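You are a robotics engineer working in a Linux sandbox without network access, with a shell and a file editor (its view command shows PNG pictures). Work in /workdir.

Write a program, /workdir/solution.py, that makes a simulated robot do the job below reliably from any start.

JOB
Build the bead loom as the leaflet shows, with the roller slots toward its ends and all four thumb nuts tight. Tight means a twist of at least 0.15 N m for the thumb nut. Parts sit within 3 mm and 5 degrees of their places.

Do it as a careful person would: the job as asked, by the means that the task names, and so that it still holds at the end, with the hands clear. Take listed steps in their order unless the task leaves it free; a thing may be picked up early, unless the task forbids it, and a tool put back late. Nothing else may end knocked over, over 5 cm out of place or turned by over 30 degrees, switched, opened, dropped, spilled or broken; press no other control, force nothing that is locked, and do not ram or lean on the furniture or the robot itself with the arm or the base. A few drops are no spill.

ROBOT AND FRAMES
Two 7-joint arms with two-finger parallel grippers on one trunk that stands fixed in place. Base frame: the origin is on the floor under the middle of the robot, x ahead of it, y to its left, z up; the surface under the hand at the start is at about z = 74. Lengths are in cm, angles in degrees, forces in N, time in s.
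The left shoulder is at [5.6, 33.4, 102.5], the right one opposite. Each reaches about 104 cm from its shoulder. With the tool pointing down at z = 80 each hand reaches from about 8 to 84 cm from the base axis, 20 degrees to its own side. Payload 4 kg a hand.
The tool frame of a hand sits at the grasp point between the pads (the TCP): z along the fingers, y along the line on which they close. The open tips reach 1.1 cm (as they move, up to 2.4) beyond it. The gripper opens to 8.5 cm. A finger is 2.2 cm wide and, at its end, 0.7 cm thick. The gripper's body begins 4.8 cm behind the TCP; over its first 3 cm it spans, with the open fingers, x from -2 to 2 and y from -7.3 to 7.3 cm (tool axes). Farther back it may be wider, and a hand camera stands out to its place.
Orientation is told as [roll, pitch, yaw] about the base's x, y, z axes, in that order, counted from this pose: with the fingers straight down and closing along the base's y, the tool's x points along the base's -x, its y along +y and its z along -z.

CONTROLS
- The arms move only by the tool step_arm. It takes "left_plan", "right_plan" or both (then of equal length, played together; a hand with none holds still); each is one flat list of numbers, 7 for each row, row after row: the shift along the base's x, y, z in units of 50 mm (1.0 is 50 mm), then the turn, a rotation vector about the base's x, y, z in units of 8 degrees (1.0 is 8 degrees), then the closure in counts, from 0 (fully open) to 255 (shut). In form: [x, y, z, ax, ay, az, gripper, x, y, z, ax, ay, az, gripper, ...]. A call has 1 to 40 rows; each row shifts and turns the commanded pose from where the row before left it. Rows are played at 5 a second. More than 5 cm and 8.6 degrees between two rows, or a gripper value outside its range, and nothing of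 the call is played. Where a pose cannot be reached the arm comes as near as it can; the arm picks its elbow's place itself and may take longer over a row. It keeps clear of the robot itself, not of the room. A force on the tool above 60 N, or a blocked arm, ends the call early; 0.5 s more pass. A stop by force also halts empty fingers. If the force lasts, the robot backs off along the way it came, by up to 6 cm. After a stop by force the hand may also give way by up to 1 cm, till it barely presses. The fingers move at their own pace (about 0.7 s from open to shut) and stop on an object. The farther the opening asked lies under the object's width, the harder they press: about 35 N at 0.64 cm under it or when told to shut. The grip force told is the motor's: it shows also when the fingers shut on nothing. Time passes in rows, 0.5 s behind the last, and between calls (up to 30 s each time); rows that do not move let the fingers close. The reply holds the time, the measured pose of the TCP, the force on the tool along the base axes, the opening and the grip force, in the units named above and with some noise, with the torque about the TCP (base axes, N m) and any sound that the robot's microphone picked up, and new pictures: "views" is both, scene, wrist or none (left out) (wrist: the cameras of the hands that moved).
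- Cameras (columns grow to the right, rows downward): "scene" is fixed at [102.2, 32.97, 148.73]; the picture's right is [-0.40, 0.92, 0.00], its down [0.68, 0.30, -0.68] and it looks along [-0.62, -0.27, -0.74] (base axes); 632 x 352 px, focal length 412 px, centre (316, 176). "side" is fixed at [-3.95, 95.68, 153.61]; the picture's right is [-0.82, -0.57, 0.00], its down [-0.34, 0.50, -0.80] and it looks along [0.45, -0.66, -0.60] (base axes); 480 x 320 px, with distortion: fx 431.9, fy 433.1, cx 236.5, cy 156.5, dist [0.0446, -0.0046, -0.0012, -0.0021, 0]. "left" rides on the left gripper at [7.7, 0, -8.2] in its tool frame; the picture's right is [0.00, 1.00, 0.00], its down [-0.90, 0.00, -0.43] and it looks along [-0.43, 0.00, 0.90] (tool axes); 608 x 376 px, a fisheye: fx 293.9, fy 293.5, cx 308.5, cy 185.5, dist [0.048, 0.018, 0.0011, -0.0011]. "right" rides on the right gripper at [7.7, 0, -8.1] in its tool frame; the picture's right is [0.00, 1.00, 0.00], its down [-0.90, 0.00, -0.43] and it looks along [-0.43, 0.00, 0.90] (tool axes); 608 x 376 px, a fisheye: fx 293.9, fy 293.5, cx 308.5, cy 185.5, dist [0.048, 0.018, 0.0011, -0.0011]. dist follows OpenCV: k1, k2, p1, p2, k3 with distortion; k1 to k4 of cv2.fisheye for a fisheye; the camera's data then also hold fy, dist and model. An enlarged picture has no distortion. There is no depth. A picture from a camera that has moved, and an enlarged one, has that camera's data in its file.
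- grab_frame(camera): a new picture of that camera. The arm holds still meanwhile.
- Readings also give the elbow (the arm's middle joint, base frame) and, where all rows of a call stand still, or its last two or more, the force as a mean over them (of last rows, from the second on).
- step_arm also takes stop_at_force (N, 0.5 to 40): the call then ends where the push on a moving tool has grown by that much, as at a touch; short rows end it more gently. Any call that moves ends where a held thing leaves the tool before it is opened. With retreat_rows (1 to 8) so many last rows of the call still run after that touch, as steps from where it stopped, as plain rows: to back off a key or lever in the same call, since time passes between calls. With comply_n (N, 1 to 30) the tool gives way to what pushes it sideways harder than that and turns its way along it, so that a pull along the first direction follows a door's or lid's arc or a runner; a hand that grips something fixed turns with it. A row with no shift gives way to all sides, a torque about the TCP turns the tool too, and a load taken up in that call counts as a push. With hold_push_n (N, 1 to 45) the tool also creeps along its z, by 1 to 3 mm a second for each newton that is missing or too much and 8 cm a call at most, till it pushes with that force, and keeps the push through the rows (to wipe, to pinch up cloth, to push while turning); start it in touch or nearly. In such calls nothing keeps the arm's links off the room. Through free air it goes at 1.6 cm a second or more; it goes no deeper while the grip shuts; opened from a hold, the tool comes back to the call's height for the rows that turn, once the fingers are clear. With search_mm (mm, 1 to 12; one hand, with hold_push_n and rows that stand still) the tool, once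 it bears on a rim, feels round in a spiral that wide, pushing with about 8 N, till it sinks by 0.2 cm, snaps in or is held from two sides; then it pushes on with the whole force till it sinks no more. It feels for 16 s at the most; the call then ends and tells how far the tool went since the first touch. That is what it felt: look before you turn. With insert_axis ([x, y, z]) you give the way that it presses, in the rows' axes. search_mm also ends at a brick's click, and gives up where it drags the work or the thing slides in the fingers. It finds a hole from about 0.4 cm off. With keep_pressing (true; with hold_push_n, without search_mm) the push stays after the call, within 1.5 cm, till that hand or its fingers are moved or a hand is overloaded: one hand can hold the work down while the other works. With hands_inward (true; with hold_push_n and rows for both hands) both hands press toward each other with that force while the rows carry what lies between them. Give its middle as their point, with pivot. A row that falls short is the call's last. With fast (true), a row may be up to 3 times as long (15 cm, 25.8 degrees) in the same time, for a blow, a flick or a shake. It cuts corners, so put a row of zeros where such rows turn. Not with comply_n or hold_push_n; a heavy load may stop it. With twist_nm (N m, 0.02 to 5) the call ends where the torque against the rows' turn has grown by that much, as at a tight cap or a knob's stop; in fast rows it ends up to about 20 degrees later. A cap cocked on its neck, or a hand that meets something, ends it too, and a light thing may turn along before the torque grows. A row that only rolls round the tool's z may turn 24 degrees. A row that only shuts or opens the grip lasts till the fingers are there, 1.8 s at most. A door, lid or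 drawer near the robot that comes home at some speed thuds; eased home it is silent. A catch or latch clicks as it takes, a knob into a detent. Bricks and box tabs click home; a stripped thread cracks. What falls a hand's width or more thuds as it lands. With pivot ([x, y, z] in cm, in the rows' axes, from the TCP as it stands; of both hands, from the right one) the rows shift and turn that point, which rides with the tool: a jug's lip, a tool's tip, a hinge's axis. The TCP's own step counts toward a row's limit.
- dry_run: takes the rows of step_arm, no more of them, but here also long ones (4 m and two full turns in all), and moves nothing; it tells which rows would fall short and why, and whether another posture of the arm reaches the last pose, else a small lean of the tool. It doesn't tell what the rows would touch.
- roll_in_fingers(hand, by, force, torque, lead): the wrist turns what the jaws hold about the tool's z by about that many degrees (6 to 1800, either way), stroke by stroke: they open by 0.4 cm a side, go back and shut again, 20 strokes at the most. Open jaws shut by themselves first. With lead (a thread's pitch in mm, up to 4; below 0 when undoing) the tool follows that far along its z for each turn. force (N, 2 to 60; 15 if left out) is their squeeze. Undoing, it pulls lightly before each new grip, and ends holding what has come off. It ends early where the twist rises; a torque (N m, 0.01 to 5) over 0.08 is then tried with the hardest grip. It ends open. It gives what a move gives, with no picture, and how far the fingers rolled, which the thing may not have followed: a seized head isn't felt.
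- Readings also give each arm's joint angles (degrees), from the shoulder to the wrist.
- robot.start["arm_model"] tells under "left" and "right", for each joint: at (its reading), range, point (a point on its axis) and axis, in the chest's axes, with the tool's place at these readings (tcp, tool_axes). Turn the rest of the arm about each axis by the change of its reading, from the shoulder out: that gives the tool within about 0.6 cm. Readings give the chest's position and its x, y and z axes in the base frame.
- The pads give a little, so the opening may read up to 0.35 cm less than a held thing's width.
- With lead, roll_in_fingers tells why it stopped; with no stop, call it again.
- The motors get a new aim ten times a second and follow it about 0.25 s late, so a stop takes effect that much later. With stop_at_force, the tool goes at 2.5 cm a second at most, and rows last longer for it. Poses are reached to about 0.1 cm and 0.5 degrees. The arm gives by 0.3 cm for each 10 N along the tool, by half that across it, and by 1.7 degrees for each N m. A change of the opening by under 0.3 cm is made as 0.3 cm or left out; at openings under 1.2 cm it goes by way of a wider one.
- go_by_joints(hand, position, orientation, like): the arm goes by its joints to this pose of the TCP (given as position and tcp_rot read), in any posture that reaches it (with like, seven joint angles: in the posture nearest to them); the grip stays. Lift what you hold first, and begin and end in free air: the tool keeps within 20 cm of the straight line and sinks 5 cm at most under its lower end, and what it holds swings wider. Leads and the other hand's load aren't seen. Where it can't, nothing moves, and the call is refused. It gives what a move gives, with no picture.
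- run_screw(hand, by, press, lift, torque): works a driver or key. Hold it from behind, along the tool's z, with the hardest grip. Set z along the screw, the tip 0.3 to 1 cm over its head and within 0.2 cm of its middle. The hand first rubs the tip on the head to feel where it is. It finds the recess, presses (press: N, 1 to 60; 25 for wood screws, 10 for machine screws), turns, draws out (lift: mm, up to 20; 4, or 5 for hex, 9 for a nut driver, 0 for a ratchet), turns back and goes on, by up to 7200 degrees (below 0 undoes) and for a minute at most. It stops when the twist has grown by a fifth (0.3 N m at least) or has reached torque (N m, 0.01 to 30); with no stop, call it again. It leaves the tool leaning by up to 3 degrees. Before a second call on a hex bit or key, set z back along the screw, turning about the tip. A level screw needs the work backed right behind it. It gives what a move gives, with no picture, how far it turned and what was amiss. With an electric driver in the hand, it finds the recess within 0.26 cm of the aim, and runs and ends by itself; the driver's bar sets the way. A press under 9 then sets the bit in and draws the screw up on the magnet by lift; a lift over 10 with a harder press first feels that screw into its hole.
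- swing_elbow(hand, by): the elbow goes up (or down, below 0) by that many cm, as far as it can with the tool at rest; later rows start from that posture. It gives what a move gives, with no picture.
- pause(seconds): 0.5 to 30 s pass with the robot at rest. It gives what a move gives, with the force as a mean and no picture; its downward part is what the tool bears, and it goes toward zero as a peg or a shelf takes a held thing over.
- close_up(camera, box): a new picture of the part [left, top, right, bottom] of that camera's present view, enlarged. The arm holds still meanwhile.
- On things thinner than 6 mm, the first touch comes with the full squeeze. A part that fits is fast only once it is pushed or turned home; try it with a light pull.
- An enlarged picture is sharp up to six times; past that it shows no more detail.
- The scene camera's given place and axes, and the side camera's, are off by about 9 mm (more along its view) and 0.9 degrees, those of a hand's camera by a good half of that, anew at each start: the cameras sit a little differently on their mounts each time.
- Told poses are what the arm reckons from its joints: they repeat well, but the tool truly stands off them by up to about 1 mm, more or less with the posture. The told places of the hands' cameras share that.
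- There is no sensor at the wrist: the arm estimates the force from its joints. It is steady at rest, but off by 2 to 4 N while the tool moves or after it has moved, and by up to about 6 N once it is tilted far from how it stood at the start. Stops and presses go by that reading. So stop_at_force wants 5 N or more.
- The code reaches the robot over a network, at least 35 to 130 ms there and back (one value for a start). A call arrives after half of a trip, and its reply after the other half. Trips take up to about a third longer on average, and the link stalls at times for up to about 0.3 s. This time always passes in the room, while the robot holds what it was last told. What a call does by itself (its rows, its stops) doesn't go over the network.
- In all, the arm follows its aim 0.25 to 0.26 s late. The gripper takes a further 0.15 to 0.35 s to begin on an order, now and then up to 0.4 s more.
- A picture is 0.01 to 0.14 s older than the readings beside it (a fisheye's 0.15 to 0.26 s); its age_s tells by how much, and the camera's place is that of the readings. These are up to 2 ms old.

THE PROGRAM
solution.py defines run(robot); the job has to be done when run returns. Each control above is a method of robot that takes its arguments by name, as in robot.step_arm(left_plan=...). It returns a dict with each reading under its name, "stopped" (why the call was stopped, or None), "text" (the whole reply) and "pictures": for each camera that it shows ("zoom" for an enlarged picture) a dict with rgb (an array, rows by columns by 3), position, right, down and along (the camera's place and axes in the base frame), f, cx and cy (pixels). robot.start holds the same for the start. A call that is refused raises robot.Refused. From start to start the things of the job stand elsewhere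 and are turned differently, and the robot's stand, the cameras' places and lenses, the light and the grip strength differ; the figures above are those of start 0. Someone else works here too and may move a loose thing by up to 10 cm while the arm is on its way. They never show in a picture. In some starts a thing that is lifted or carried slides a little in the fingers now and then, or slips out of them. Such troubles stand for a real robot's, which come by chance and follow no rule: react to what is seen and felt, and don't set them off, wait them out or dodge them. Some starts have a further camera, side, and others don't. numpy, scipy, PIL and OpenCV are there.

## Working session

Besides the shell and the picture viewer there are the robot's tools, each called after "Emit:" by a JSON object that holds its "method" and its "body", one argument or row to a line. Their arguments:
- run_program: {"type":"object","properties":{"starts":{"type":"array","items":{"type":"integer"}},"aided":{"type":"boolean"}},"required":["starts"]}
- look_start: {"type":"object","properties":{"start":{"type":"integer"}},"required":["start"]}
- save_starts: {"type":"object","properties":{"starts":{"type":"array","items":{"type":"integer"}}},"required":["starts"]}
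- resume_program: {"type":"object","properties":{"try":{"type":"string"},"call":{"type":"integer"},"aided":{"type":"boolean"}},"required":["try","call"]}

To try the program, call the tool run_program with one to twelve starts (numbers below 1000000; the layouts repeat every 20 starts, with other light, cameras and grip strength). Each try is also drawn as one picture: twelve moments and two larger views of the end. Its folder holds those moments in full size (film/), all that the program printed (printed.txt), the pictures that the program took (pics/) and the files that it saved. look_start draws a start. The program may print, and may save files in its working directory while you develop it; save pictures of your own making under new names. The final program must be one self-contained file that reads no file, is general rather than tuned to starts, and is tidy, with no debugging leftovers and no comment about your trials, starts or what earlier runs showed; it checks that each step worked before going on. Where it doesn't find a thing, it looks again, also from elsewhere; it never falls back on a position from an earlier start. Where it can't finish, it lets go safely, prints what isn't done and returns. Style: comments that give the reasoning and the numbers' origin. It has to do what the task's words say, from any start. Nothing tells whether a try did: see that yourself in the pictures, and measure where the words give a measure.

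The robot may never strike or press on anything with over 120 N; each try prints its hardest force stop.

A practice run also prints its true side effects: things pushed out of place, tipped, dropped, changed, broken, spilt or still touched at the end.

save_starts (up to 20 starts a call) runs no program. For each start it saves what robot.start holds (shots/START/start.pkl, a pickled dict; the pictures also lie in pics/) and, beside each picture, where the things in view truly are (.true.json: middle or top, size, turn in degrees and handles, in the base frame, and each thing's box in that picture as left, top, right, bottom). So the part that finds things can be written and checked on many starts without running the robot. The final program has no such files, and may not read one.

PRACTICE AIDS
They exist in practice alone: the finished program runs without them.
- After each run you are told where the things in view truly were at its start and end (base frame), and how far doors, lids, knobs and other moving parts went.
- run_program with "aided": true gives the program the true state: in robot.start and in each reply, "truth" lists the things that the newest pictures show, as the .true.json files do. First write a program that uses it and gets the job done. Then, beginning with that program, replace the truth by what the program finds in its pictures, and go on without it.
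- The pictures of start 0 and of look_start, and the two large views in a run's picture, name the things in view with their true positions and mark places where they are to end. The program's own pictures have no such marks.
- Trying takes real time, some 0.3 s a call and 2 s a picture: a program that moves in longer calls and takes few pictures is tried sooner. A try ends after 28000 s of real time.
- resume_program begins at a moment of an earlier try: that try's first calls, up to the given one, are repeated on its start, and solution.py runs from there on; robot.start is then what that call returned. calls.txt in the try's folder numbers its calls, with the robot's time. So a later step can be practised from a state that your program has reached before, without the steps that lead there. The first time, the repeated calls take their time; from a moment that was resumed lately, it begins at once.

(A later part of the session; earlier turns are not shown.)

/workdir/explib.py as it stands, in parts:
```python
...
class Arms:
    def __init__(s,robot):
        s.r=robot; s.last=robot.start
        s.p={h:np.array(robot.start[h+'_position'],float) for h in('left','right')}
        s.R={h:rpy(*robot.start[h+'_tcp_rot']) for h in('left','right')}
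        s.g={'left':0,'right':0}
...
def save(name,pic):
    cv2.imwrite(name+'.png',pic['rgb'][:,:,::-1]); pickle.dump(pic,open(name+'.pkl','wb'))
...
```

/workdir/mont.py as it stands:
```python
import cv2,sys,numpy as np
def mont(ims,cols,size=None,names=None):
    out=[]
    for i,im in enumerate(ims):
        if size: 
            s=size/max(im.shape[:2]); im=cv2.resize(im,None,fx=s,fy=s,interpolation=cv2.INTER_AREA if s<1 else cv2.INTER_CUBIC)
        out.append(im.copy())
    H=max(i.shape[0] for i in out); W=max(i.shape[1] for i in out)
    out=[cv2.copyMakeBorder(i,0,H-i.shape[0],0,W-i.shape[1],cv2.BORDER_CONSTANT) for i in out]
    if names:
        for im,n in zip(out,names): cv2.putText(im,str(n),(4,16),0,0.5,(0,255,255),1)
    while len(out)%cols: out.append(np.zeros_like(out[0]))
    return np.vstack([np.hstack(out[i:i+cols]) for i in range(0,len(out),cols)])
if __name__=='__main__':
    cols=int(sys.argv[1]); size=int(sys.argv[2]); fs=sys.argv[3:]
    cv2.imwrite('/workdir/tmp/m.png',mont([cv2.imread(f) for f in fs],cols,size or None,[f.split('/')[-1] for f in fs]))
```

View /workdir/tmp/m.png

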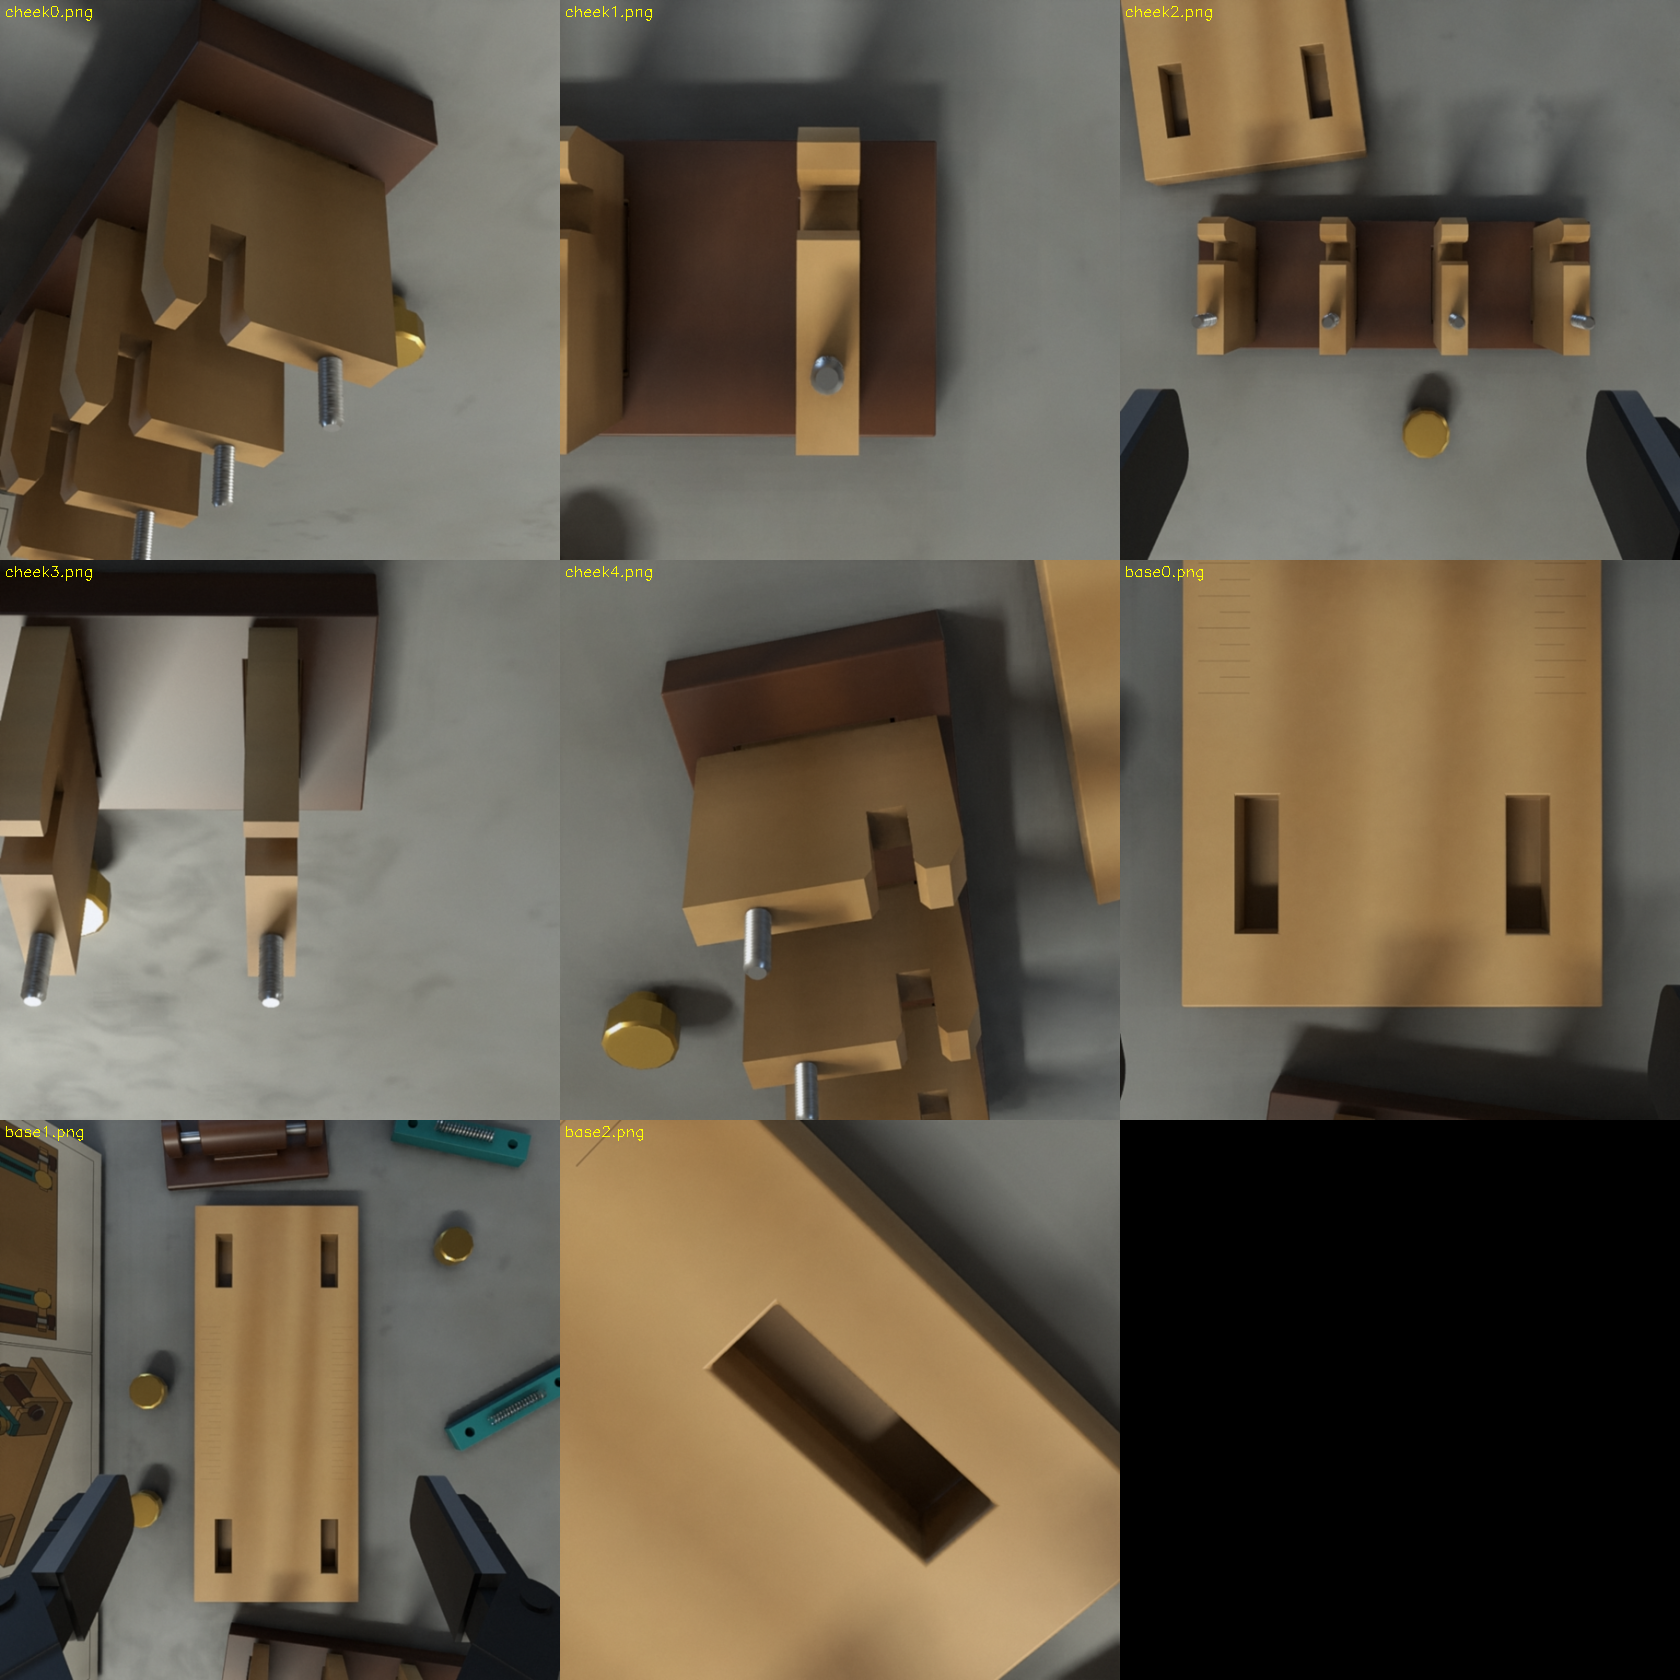

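```bash
mkdir -p /workdir/src; cd /workdir/src; cat > a_geom.py <<'E'
import numpy as np
import cv2
from scipy.spatial.transform import Rotation

UP = np.array([0.0, 0.0, 1.0])


# ---------------------------------------------------------------------------
# Poses: 4 x 4 matrices, lengths in cm, angles in degrees
# ---------------------------------------------------------------------------

def pose(position=(0, 0, 0), axes=None):
    T = np.eye(4)
    T[:3, 3] = position
    if axes is not None:
        T[:3, :3] = axes
    return T


def turn(x=0.0, y=0.0, z=0.0):
    """The pose that only turns, by this rotation vector."""
    return pose(axes=cv2.Rodrigues(np.radians([float(x), float(y), float(z)]))[0])


def shift(x=0.0, y=0.0, z=0.0):
    return pose((x, y, z))


def nudge(six):
    """A small motion: three shifts, then a rotation vector."""
    return shift(*six[:3]) @ turn(*six[3:6])


def inverse(T):
    return pose(-T[:3, :3].T @ T[:3, 3], T[:3, :3].T)


def apply(T, points):
    return np.asarray(points, float) @ T[:3, :3].T + T[:3, 3]


def turn_between(A, B):
    """The rotation vector, in base axes, that takes A's axes to B's."""
    return Rotation.from_matrix(B[:3, :3] @ A[:3, :3].T).as_rotvec(degrees=True)


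def gap(A, B):
    """How far two poses lie apart: (cm, degrees)."""
    return norm(A[:3, 3] - B[:3, 3]), norm(turn_between(A, B))


def norm(v):
    return float(np.linalg.norm(v))


def unit(v):
    return v / np.maximum(np.linalg.norm(v, axis=-1, keepdims=True), 1e-12)


def bearing(v):
    return float(np.degrees(np.arctan2(v[1], v[0])))


def wrap(angle):
    return (angle + 180.0) % 360.0 - 180.0


def lean(T):
    """The angle between a pose's z and the vertical."""
    return float(np.degrees(np.arccos(np.clip(T[2, 2], -1, 1))))


# ---------------------------------------------------------------------------
# Shapes: the edges that a camera can see, and convex solids that hide them
# ---------------------------------------------------------------------------

class Shape:
    """edges: rows of (end, end, normal, normal, (sharp, 0, 0)); solids: arrays of planes (n, d), inside n.p <= d."""

    def __init__(self, edges=(), solids=(), corners=()):
        self.edges = np.array(edges, float).reshape(-1, 5, 3)
        self.solids = list(solids)
        self.corners = np.array(corners, float).reshape(-1, 3)

    def __add__(self, other):
        return Shape(np.vstack([self.edges, other.edges]), self.solids + other.solids,
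                     np.vstack([self.corners, other.corners]))

    def moved(self, T):
        edges = self.edges.copy()
        edges[:, :2] = apply(T, edges[:, :2])
        edges[:, 2:4] = edges[:, 2:4] @ T[:3, :3].T
        solids = []
        for planes in self.solids:
            n = planes[:, :3] @ T[:3, :3].T
            solids.append(np.c_[n, planes[:, 3] + n @ T[:3, 3]])
        return Shape(edges, solids, apply(T, self.corners))

    def only_edges(self):
        return Shape(self.edges)

    def only_solids(self):
        return Shape((), self.solids, self.corners)


def loft(rings, smooth=False):
    """A body through outlines of equally many corners, each counter-clockwise about the way they are stacked.

    Its solid is right only if it is convex. Smooth sides show just where they form the silhouette.
    """
    rings = np.array(rings, float)
    axis = unit(rings[-1].mean(0) - rings[0].mean(0))
    ahead = np.roll(rings, -1, 1)
    sides = unit(np.cross(ahead[:-1] - rings[:-1], rings[1:] - rings[:-1]))
    caps = np.broadcast_to(axis, rings[0].shape)
    faces = [-caps, *sides, caps]
    edges = []
    for k in range(len(rings)):
        for i in range(rings.shape[1]):
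            edges.append([rings[k, i], ahead[k, i], faces[k][i], faces[k + 1][i], (1, 0, 0)])
            if k < len(sides):
                edges.append([rings[k, i], rings[k + 1, i], sides[k, i - 1], sides[k, i], (not smooth, 0, 0)])
    normals = np.vstack([sides.reshape(-1, 3), -axis, axis])
    through = np.vstack([rings[:-1].reshape(-1, 3), rings[0, 0], rings[-1, 0]])
    return Shape(edges, [np.c_[normals, (normals * through).sum(1)]], rings.reshape(-1, 3))


def box(x, y, z):
    """A block over three (from, to) spans."""
    outline = [(x[0], y[0]), (x[1], y[0]), (x[1], y[1]), (x[0], y[1])]
    return loft([[(*p, h) for p in outline] for h in z])


def lathe(profile, sides=32):
    """A round or many-sided body about z, from (radius, height) pairs."""
    a = np.arange(sides) * 2 * np.pi / sides
    return loft([np.c_[r * np.cos(a), r * np.sin(a), np.full(sides, h)] for r, h in profile], smooth=True)


def plate(outline, thickness):
    """A plate about y = 0 from a counter-clockwise outline in (x, z)."""
    return loft([[(x, y, z) for x, z in outline] for y in (thickness / 2, -thickness / 2)])


def rim(points, normal=UP):
    """The edge of a hole in a face."""
    points = np.array(points, float)
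    return Shape([[a, b, normal, normal, (1, 0, 0)] for a, b in zip(points, np.roll(points, -1, 0))])


def circle(x, y, z, radius, sides=20):
    a = np.arange(sides) * 2 * np.pi / sides
    return np.c_[x + radius * np.cos(a), y + radius * np.sin(a), np.full(sides, z)]


def hidden(eye, points, solids, slack=0.06):
    """Which points have a solid between them and the eye. The slack keeps a point from hiding behind its own face."""
    ray = points - eye
    end = 1 - slack / np.linalg.norm(ray, axis=1)
    out = np.zeros(len(points), bool)
    for planes in solids:
        room = planes[:, 3] - 0.004 - planes[:, :3] @ eye
        rate = ray @ planes[:, :3].T
        rate[np.abs(rate) < 1e-9] = 1e-9
        t = room / rate
        enter = np.where(rate < 0, t, 0).max(1)
        leave = np.where(rate > 0, t, 1).min(1)
        out |= (enter < leave) & (enter < end) & (leave > 0)
    return out


def edge_points(shape, eye, spacing, others=()):
    """Points along the shape's edges that the eye sees, and the edges' directions there."""
    a, b, n1, n2, flags = shape.edges.transpose(1, 0, 2)
    sight = unit(eye - (a + b) / 2)
    f1, f2 = (n1 * sight).sum(1), (n2 * sight).sum(1)
    shown = np.where(flags[:, 0] > 0, np.maximum(f1, f2) > 0.02, f1 * f2 < 0)
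    a, b = a[shown], b[shown]
    length = np.linalg.norm(b - a, axis=1)
    marks = np.arange(spacing / 2, length.sum(), spacing)
    ends = np.cumsum(length)
    which = np.searchsorted(ends, marks)
    along = (b - a)[which] / length[which, None]
    points = b[which] - along * (ends[which] - marks)[:, None]
    seen = ~hidden(eye, points, [*shape.solids, *others])
    return points[seen], along[seen]
E
cat > b_view.py <<'E'


# ---------------------------------------------------------------------------
# Pictures, and fitting shapes to their edges
# ---------------------------------------------------------------------------

class View:
    """A picture with its camera. mount is how the camera truly sits against its told place."""

    def __init__(self, picture, mount=None, blockers=()):
        self.rgb = np.ascontiguousarray(picture['rgb'])
        self.height, self.width = self.rgb.shape[:2]
        axes = np.column_stack([picture['right'], picture['down'], picture['along']])
        self.told = pose(picture['position'], Rotation.from_matrix(axes).as_matrix())
        self.pose = self.told if mount is None else self.told @ mount
        self.focal = np.array([picture['f'], picture.get('fy', picture['f'])], float)
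        self.fisheye = picture['dist'] if picture.get('model') == 'fisheye' else None
        self.centre = np.array([picture['cx'], picture['cy']], float) - 0.5   # told from the first pixel's corner
        self.blockers = list(blockers)
        # Edges are sought in the square root of the brightness, so that those in shade count too.
        self.tones = cv2.GaussianBlur(16 * np.sqrt(self.rgb.astype(np.float32) + 4), (0, 0), 0.7)

    @property
    def eye(self):
        return self.pose[:3, 3]

    def image_of(self, local):
        """Pixels of points given in the camera's own axes."""
        if self.fisheye is None:
            return self.centre + self.focal * local[..., :2] / np.maximum(local[..., 2:], 1e-3)
        radius = np.maximum(np.linalg.norm(local[..., :2], axis=-1, keepdims=True), 1e-9)
        angle = np.arctan2(radius, local[..., 2:])
        bent = angle * (1 + np.polyval([*self.fisheye[3::-1], 0], angle ** 2))
        return self.centre + self.focal * local[..., :2] * bent / radius

    def project(self, points):
        return self.image_of(apply(inverse(self.pose), points))

    def inside(self, pixels, margin=0):
        return ((pixels[..., 0] >= margin) & (pixels[..., 0] <= self.width - 1 - margin)
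                & (pixels[..., 1] >= margin) & (pixels[..., 1] <= self.height - 1 - margin))

    def sample(self, image, pixels):
        pixels = pixels.astype(np.float32)
        return cv2.remap(image, pixels[..., 0], pixels[..., 1], cv2.INTER_LINEAR, borderMode=cv2.BORDER_REPLICATE)

    def steps(self, pixels, normals, reach):
        """How steeply the colour changes across each edge point, at whole pixels from -reach to reach."""
        offsets = np.arange(-reach - 1, reach + 2)
        line = pixels[:, None] + offsets[None, :, None] * normals[:, None]
        beside = normals[:, None, ::-1] * [1.5, -1.5]
        profile = sum(self.sample(self.tones, line + k * beside) for k in (-1, 0, 1)) / 3
        return np.linalg.norm(profile[:, 2:] - profile[:, :-2], axis=2) / 2


class Outline:
    """The visible edge points of one shape in one view."""

    def __init__(self, view, shape, T, others=(), pixels_apart=5.0):
        back = inverse(T)
        self.view = view
        self.scale = view.focal[0] / norm(view.eye - T[:3, 3])   # pixels per cm
        solids = Shape((), [*view.blockers, *others]).moved(back).solids
        points, along = edge_points(shape, apply(back, view.eye), pixels_apart / self.scale, solids)
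        pixels = view.project(apply(T, points))
        tangent = view.project(apply(T, points + 0.01 * along)) - pixels
        # An edge that points at the camera has no direction in the picture.
        keep = view.inside(pixels, 3) & (np.linalg.norm(tangent, axis=1) > 0.003 * self.scale)
        self.points, self.pixels = points[keep], pixels[keep]
        self.normals = unit(tangent[keep])[:, ::-1] * [1, -1]

    def match(self, reach):
        """For each point the likeliest edge within reach: its offset in pixels, and a weight (0 for none)."""
        if not len(self.points):
            return np.zeros(0), np.zeros(0)
        steep = self.view.steps(self.pixels, self.normals, reach + 1)
        before, middle, after = steep[:, :-2], steep[:, 1:-1], steep[:, 2:]
        offsets = np.arange(-reach, reach + 1)
        worth = np.where((middle >= before) & (middle > after) & (middle > FAINTEST_EDGE), middle, 0)
        worth = np.sqrt(np.minimum(worth, 4 * CLEAR_EDGE)) * np.exp(-(offsets / (0.9 * reach)) ** 2)
        rows, best = np.arange(len(worth)), worth.argmax(1)
        b, m, a = before[rows, best], middle[rows, best], after[rows, best]
        between = np.clip((a - b) / np.maximum(2 * (2 * m - a - b), 1e-6), -0.5, 0.5)
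        return offsets[best] + between, np.where(worth[rows, best] > 0, np.minimum(m / CLEAR_EDGE, 1), 0)


FAINTEST_EDGE = 1.5    # tone steps per pixel: the grain of a plain face stays below this
CLEAR_EDGE = 6.0       # from here on an edge has full weight
E
cat > ../dev.py <<'E'
import sys,json,glob,pickle,os
import numpy as np, cv2
from mont import mont
def loadsrc(names):
    g={}
    exec(compile(''.join(open('/workdir/src/'+n).read() for n in names),'src','exec'),g)
    return g
def loadpic(path):
    if path.endswith('.pkl'): return pickle.load(open(path,'rb'))
    p=json.load(open(path[:-4]+'.json')); p={k:(np.array(v) if isinstance(v,list) else v) for k,v in p.items()}
    p['rgb']=cv2.imread(path)[:,:,::-1].copy(); return p
def draw(view,outlines,s=1,col=(0,255,0),im=None):
    if im is None: im=cv2.resize(view.rgb[:,:,::-1].copy(),None,fx=s,fy=s,interpolation=cv2.INTER_CUBIC)
    for o in outlines:
        off,w=o.match(2)
        for p,k,ww in zip(o.pixels,off,w):
            q=((p+0.5)*s-0.5)*16
            cv2.circle(im,(int(q[0]),int(q[1])),14,col if ww>0 and abs(k)<1.2 else (0,0,255),-1,cv2.LINE_AA,4)
    return im
E
cat > ../meas1.py <<'E'
from dev import *
globals().update(loadsrc(['a_geom.py','b_view.py']))
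def solve(items,x0,sig,reaches=(25,15,8,5,3,2,2),verbose=True):
    """items(x)-> list of (view,mountT,shape,T,others). General, slow: shapes may depend on x."""
    x=np.array(x0,float); sig=np.array(sig,float); x0=x.copy()
    for reach in reaches:
        its=items(x); rec=[]
        for v,M,sh,T,oth in its:
            v.pose=v.told@M
            o=Outline(v,sh,T,oth); r=max(2,int(reach*v.focal[0]/900)); off,w=o.match(r)
            a,b=sh.edges[:,0],sh.edges[:,1]; d=b-a
            t=np.clip(((o.points[:,None]-a)*d).sum(2)/(d*d).sum(1),0,1); e=np.linalg.norm(a+t[...,None]*d-o.points[:,None],axis=2).argmin(1)
            rec.append((o,off,w,e,t[np.arange(len(e)),e],r))
        def res(x):
            out=[]
            for (v,M,sh,T,oth),(o,off,w,e,t,r) in zip(items(x),rec):
                P=sh.edges[e,0]*(1-t[:,None])+sh.edges[e,1]*t[:,None]
                px=v.image_of(apply(inverse(v.told@M)@T,P))
                out.append(((px-o.pixels)*o.normals).sum(1)-off)
            return np.concatenate(out)
        w0=np.concatenate([r[2] for r in rec]); sc=np.concatenate([np.full(len(r[2]),r[5]) for r in rec])
        r0=res(x); J=np.array([(res(x+np.eye(len(x))[i]*1e-3)-r0)/1e-3 for i in range(len(x))]).T
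        dx=np.zeros(len(x))
        for k in range(8):
            r=r0+J@dx; w=w0/(1+(r/(sc*(0.6 if k<2 else 0.25)))**2)**2/9
            H=J.T@(J*w[:,None])+np.diag(1/sig**2); dx=-np.linalg.solve(H,J.T@(w*r0)+(x-x0)/sig**2)
        x=x+dx
    if verbose: print('n',len(r),'inl',np.mean((abs(r)<1)&(w0>0)).round(2),'med',np.median(abs(r[w0>0])).round(2))
    return x,np.sqrt(np.diag(np.linalg.inv(H)))
def base_shape(L=15,W=6.2,mx=10.8,my=4,ml=2.05,mw=.65):
    s=box((-L,L),(-W,W),(0,2))
    for a in(-1,1):
        for b in(-1,1):
            s=s+rim([(a*mx+i*ml,b*my+j*mw,2) for i,j in((-1,-1),(1,-1),(1,1),(-1,1))])
    return s
np.set_printoptions(precision=3,suppress=True,linewidth=160)
if __name__=='__main__':
    R='runs/005_start0/'
    vs=[View(loadpic(R+n+'.pkl')) for n in ['base0','base1','base2','cheek2','base0_w','base1_w','base2_w','cheek2_w','cheek3_w','cheek0_w','cheek4_w','cheek1_w']]
    def items(x):
        sh=base_shape(*x[10:16]); T=shift(x[6],x[7],x[8])@turn(0,0,x[9])
        return [(v,nudge(x[:6]),sh,T,()) for v in vs]
    x0=[0]*6+[59.2,7.7,74,90,15,6.2,10.8,4,2.05,.65]
    x,s=solve(items,x0,[.5]*6+[.1,.1,.05,1]+[1e-4]*6,(40,30,20,12,8,5,3))
    print(x)
    x,s=solve(items,x,[.5]*6+[.3,.3,.3,1]+[.1,.1,.1,.001,.1,.1],(5,3,2,2))
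    print(x,s,sep='\n'); np.save('tmp/mountL0.npy',x[:6])
    ims=[]
    for v,M,sh,T,o in items(x):
        v.pose=v.told@M; ims.append(draw(v,[Outline(v,sh,T)]))
    cv2.imwrite('tmp/m.png',mont(ims[:6],3))
E
cd ..; time python3 meas1.py
```

```text
n 2816 inl 0.88 med 0.24
[ 0.194 -0.025 -0.664  0.174  0.173 -0.102 59.215  7.793 73.964 90.114 15.     6.2   10.8    4.     2.05   0.65 ]
n 2808 inl 0.9 med 0.18
[ 0.157 -0.017 -0.542  0.224  0.155 -0.104 59.259  7.759 73.885 90.117 15.011  6.188 10.818  4.     2.042  0.65 ]
[0.036 0.032 0.037 0.074 0.059 0.044 0.023 0.022 0.033 0.054 0.018 0.006 0.018 0.001 0.007 0.004]
real	0m2.002s
user	0m1.616s
sys	0m0.206s
```

View /workdir/tmp/m.png

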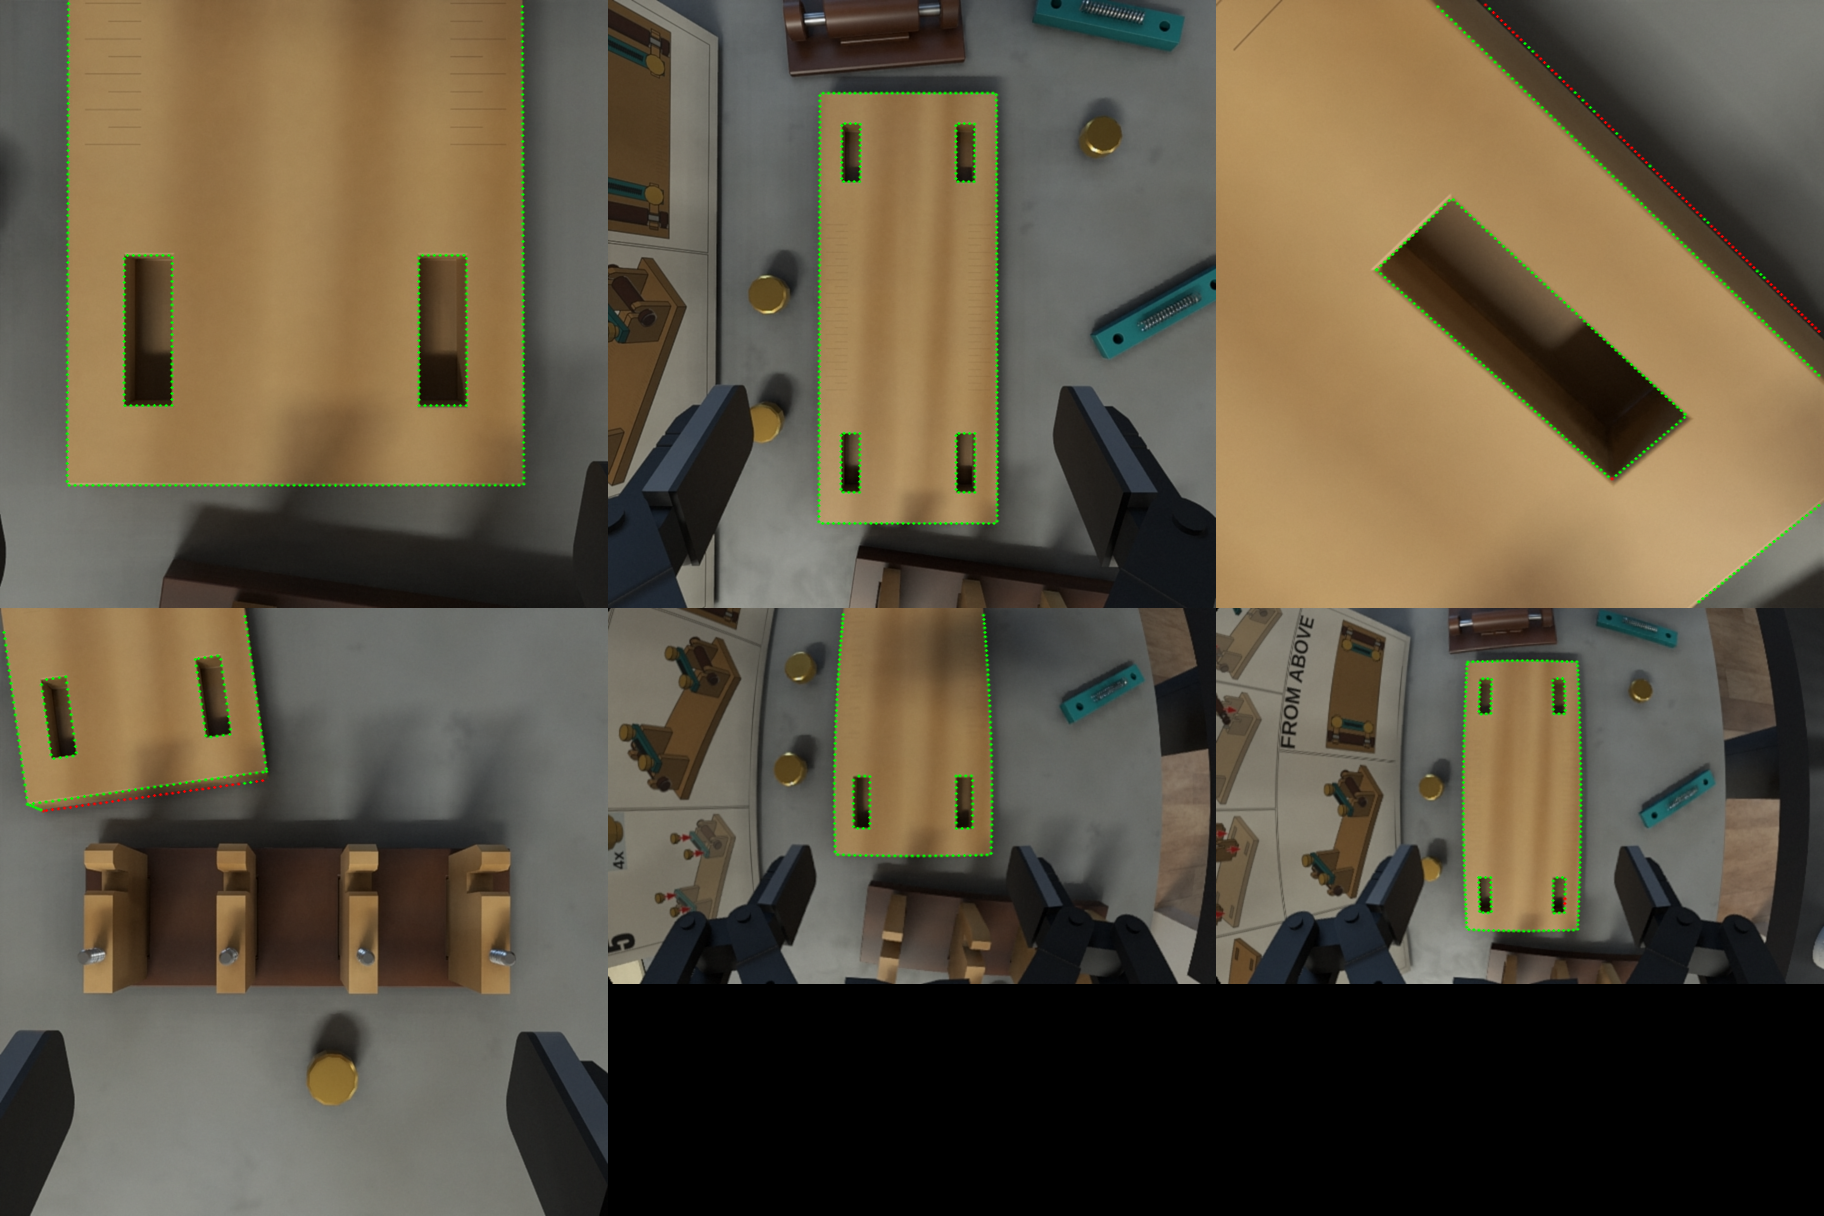

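```bash
cd /workdir; cat > meas2.py <<'E'
from meas1 import *
R='runs/005_start0/'
M0=np.load('tmp/mountL0.npy')
def cheek_shape(hw,H,sx,sw,sd,cx,cz,px,pz,stx,sth,str_,stc,t):
    out=[(-hw,0),(hw,0),(hw,H-pz),(hw-px,H),(sx+sw+cx,H),(sx+sw,H-cz),(sx+sw,H-sd),(sx-sw,H-sd),(sx-sw,H-cz),(sx-sw-cx,H),(-hw,H)]
    s=plate(out,t).only_edges()
    s=s+plate([(-hw,0),(hw,0),(hw,H-sd),(-hw,H-sd)],t).only_solids()+plate([(sx+sw,0),*out[1:6]],t).only_solids()+plate([(-hw,0),(sx-sw,0),*out[8:]],t).only_solids()
    return s+lathe([(str_,H),(str_,H+sth-stc),(str_-stc,H+sth)]).moved(shift(stx))
vs=[View(loadpic(R+n+'.pkl')) for n in ['cheek0','cheek1','cheek2','cheek3','cheek4']]
def items(x):
    sh=cheek_shape(*x[:14]); out=[]
    Ts=[shift(*x[14+4*i:17+4*i])@turn(0,0,x[17+4*i]) for i in range(4)]
    for k,v in enumerate(vs):
        M=nudge(M0)@nudge(x[30+6*k:36+6*k])
        for i,T in enumerate(Ts):
            out.append((v,M,sh,T,[p for j in range(4) if j!=i for p in sh.moved(Ts[j]).solids]))
    return out
x0=[3.2,6.0,1.6,.45,2.2,.2,.4,.4,.8,-1.7,1.8,.3,.1,1.2]+[44.1,31.5,75.65,-98,49.65,30.75,75.65,-98,55.2,29.95,75.65,-98,60.75,29.2,75.65,-98]+[0]*30
x,s=solve(items,x0,[.1]*14+[.1,.1,.1,.5]*4+[.02]*30,(16,12,8,6,4,3,2))
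x,s=solve(items,x,[.1]*14+[.1,.1,.1,.5]*4+[.03]*30,(8,6,4,3,2))
print(x[:14],s[:14],x[14:30].reshape(4,4),sep='\n')
ims={}
for v,M,sh,T,o in items(x):
    v.pose=v.told@M; ims[id(v)]=draw(v,[Outline(v,sh,T,o)],im=ims.get(id(v)))
ims=list(ims.values())
cv2.imwrite('tmp/m.png',mont([ims[0],ims[1],ims[4]],3))
E
time python3 meas2.py
```

```text
n 3715 inl 0.88 med 0.2
n 3719 inl 0.89 med 0.15
[ 3.198  5.998  1.593  0.474  2.39   0.2    0.312  0.401  0.795 -1.598  1.799  0.289  0.092  1.209]
[0.005 0.013 0.006 0.005 0.017 0.008 0.03  0.009 0.039 0.009 0.018 0.006 0.014 0.005]
[[ 44.134  31.553  75.618 -97.913]
 [ 49.679  30.787  75.618 -97.925]
 [ 55.232  30.022  75.612 -98.01 ]
 [ 60.768  29.251  75.618 -97.981]]
real	0m10.897s
user	0m12.290s
sys	0m0.084s
```

View /workdir/tmp/m.png

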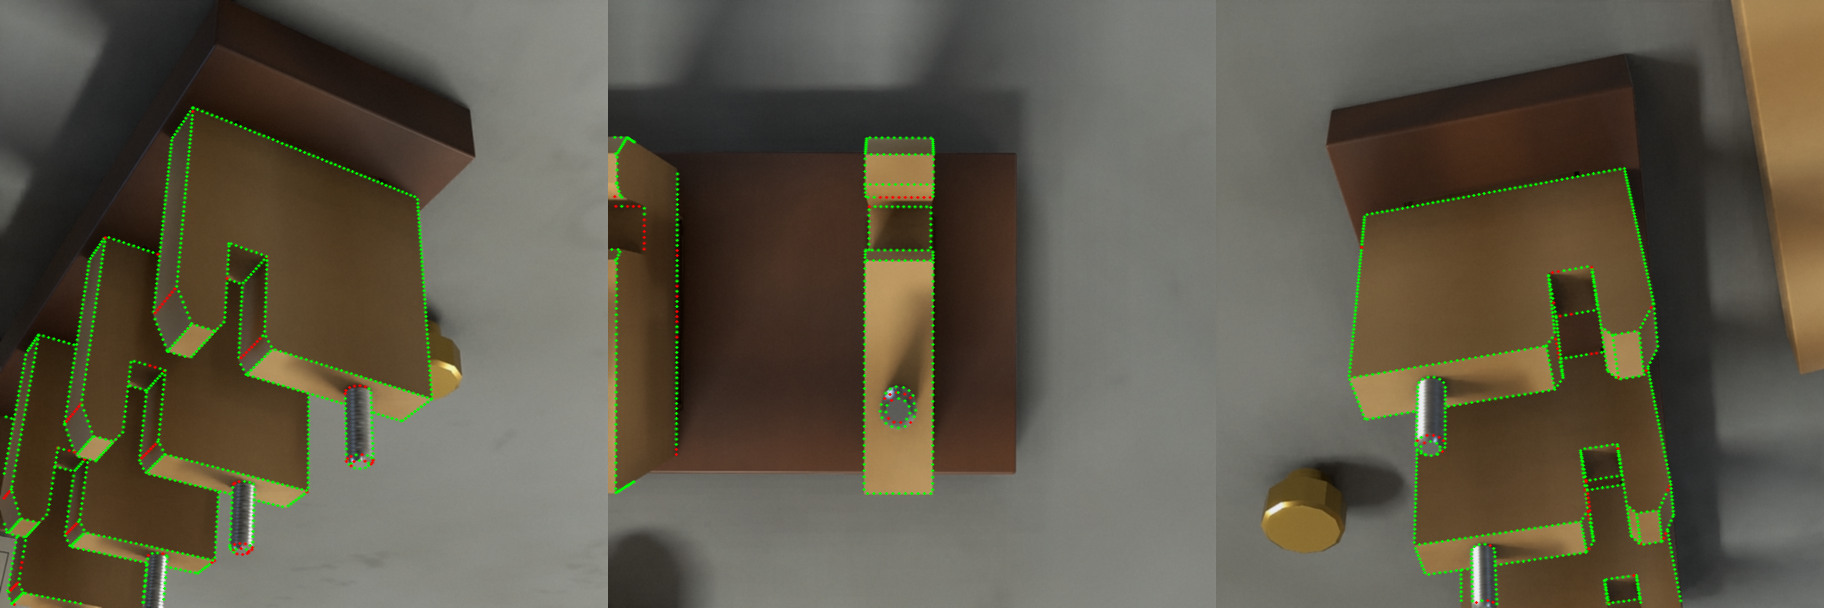

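```bash
cd /workdir; cat > meas3.py <<'E'
from meas1 import *
R='runs/004_start0/'
vs=[View(loadpic(R+n+'_w.pkl')) for n in ['roller0','roller1','rest0','comb0','comb1','nut0','nut1']]
sh=base_shape()
x,s=solve(lambda x:[(v,nudge(x[:6]),sh,shift(x[6],x[7],x[8])@turn(0,0,x[9]),()) for v in vs],[0]*6+[59.2,7.7,74,90],[.5]*6+[.1,.1,.05,1],(40,30,20,12,8,5,3))
print(x,s); M0=x[:6]
def roller_shape(rb,lb,rn,k0,k1,rk,c):
    s=lathe([(rb-c,-lb),(rb,-lb+c),(rb,lb-c),(rb-c,lb)])
    for f in(0,180):
        s=s+(lathe([(rn,lb),(rn,k0)])+lathe([(rk-c,k0),(rk,k0+c),(rk,k1-c),(rk-c,k1)])).moved(turn(f))
    return s.moved(turn(0,90,0))
def comb_shape(l,w,h,hx,r):
    return box((-l,l),(-w,w),(0,h))+rim(circle(hx,0,h,r))+rim(circle(-hx,0,h,r))+box((-2.4,2.4),(-.35,.35),(h,h+.75)).only_solids()
def nut_shape(r,h0,h1,c,rh,c2):
    return lathe([(r-c2,h0),(r,h0+c2),(r,h1-c),(r-c,h1)],12)+lathe([(rh,0),(rh,h0)])
allims=[]
for names,fn,d0,p0 in [(['roller0','roller1'],roller_shape,[1.15,3.25,.4,4.75,6,1.15,.1],[54.4,-29.1,75.15,-70]),
                       (['comb0','comb1'],comb_shape,[5.3,1,1,4,.4],[44.7,-13.4,74,168]),
                       (['nut0','nut1','comb1'],nut_shape,[1.35,.8,2,.12,.75,.1],[45.6,-4.4,74,-65])]:
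    vs=[View(loadpic(R+n+'.pkl')) for n in names]; n=len(d0)
    def items(x):
        return [(v,nudge(M0)@nudge(x[n+4+6*k:n+10+6*k]),fn(*x[:n]),shift(*x[n:n+3])@turn(0,0,x[n+3]),()) for k,v in enumerate(vs)]
    x=d0+p0+[0]*6*len(vs)
    x,s=solve(items,x,[.001]*n+[.2,.2,.1,5]+[.03]*6*len(vs),(20,16,12,8,6))
    for _ in range(2): x,s=solve(items,x,[.1]*n+[.1,.1,.1,5]+[.03]*6*len(vs),(8,6,4,3,2))
    print(x[:n+4],s[:n+4],sep='\n')
    for v,M,sh,T,o in items(x)[:2]:
        v.pose=v.told@M; allims.append(draw(v,[Outline(v,sh,T,o)]))
cv2.imwrite('tmp/m.png',mont(allims,3,500))
E
time python3 meas3.py
```

```text
n 1004 inl 0.57 med 0.51
[ 0.338 -0.134  0.148 -0.139  0.011 -0.623 59.28   7.66  73.997 90.438] [0.095 0.098 0.078 0.181 0.164 0.151 0.079 0.056 0.045 0.251]
n 1065 inl 0.66 med 0.63
n 1084 inl 0.85 med 0.31
n 1084 inl 0.85 med 0.29
[  1.168   3.244   0.398   4.764   5.984   1.189   0.098  54.442 -29.231  75.218 -70.311]
[0.007 0.013 0.013 0.014 0.017 0.009 0.008 0.023 0.029 0.048 0.078]
n 588 inl 0.63 med 0.59
n 587 inl 0.86 med 0.13
n 586 inl 0.87 med 0.13
[  5.274   0.994   1.086   3.996   0.39   44.815 -13.569  74.01  168.471]
[0.013 0.006 0.013 0.017 0.012 0.024 0.029 0.041 0.09 ]
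n 904 inl 0.53 med 0.93
n 905 inl 0.87 med 0.21
n 904 inl 0.87 med 0.2
[  1.354   0.898   2.002   0.155   0.798   0.002  45.774  -4.547  73.947 -64.848]
[0.003 0.015 0.01  0.003 0.008 0.015 0.021 0.028 0.029 0.471]
real	0m6.853s
user	0m6.910s
sys	0m0.122s
```

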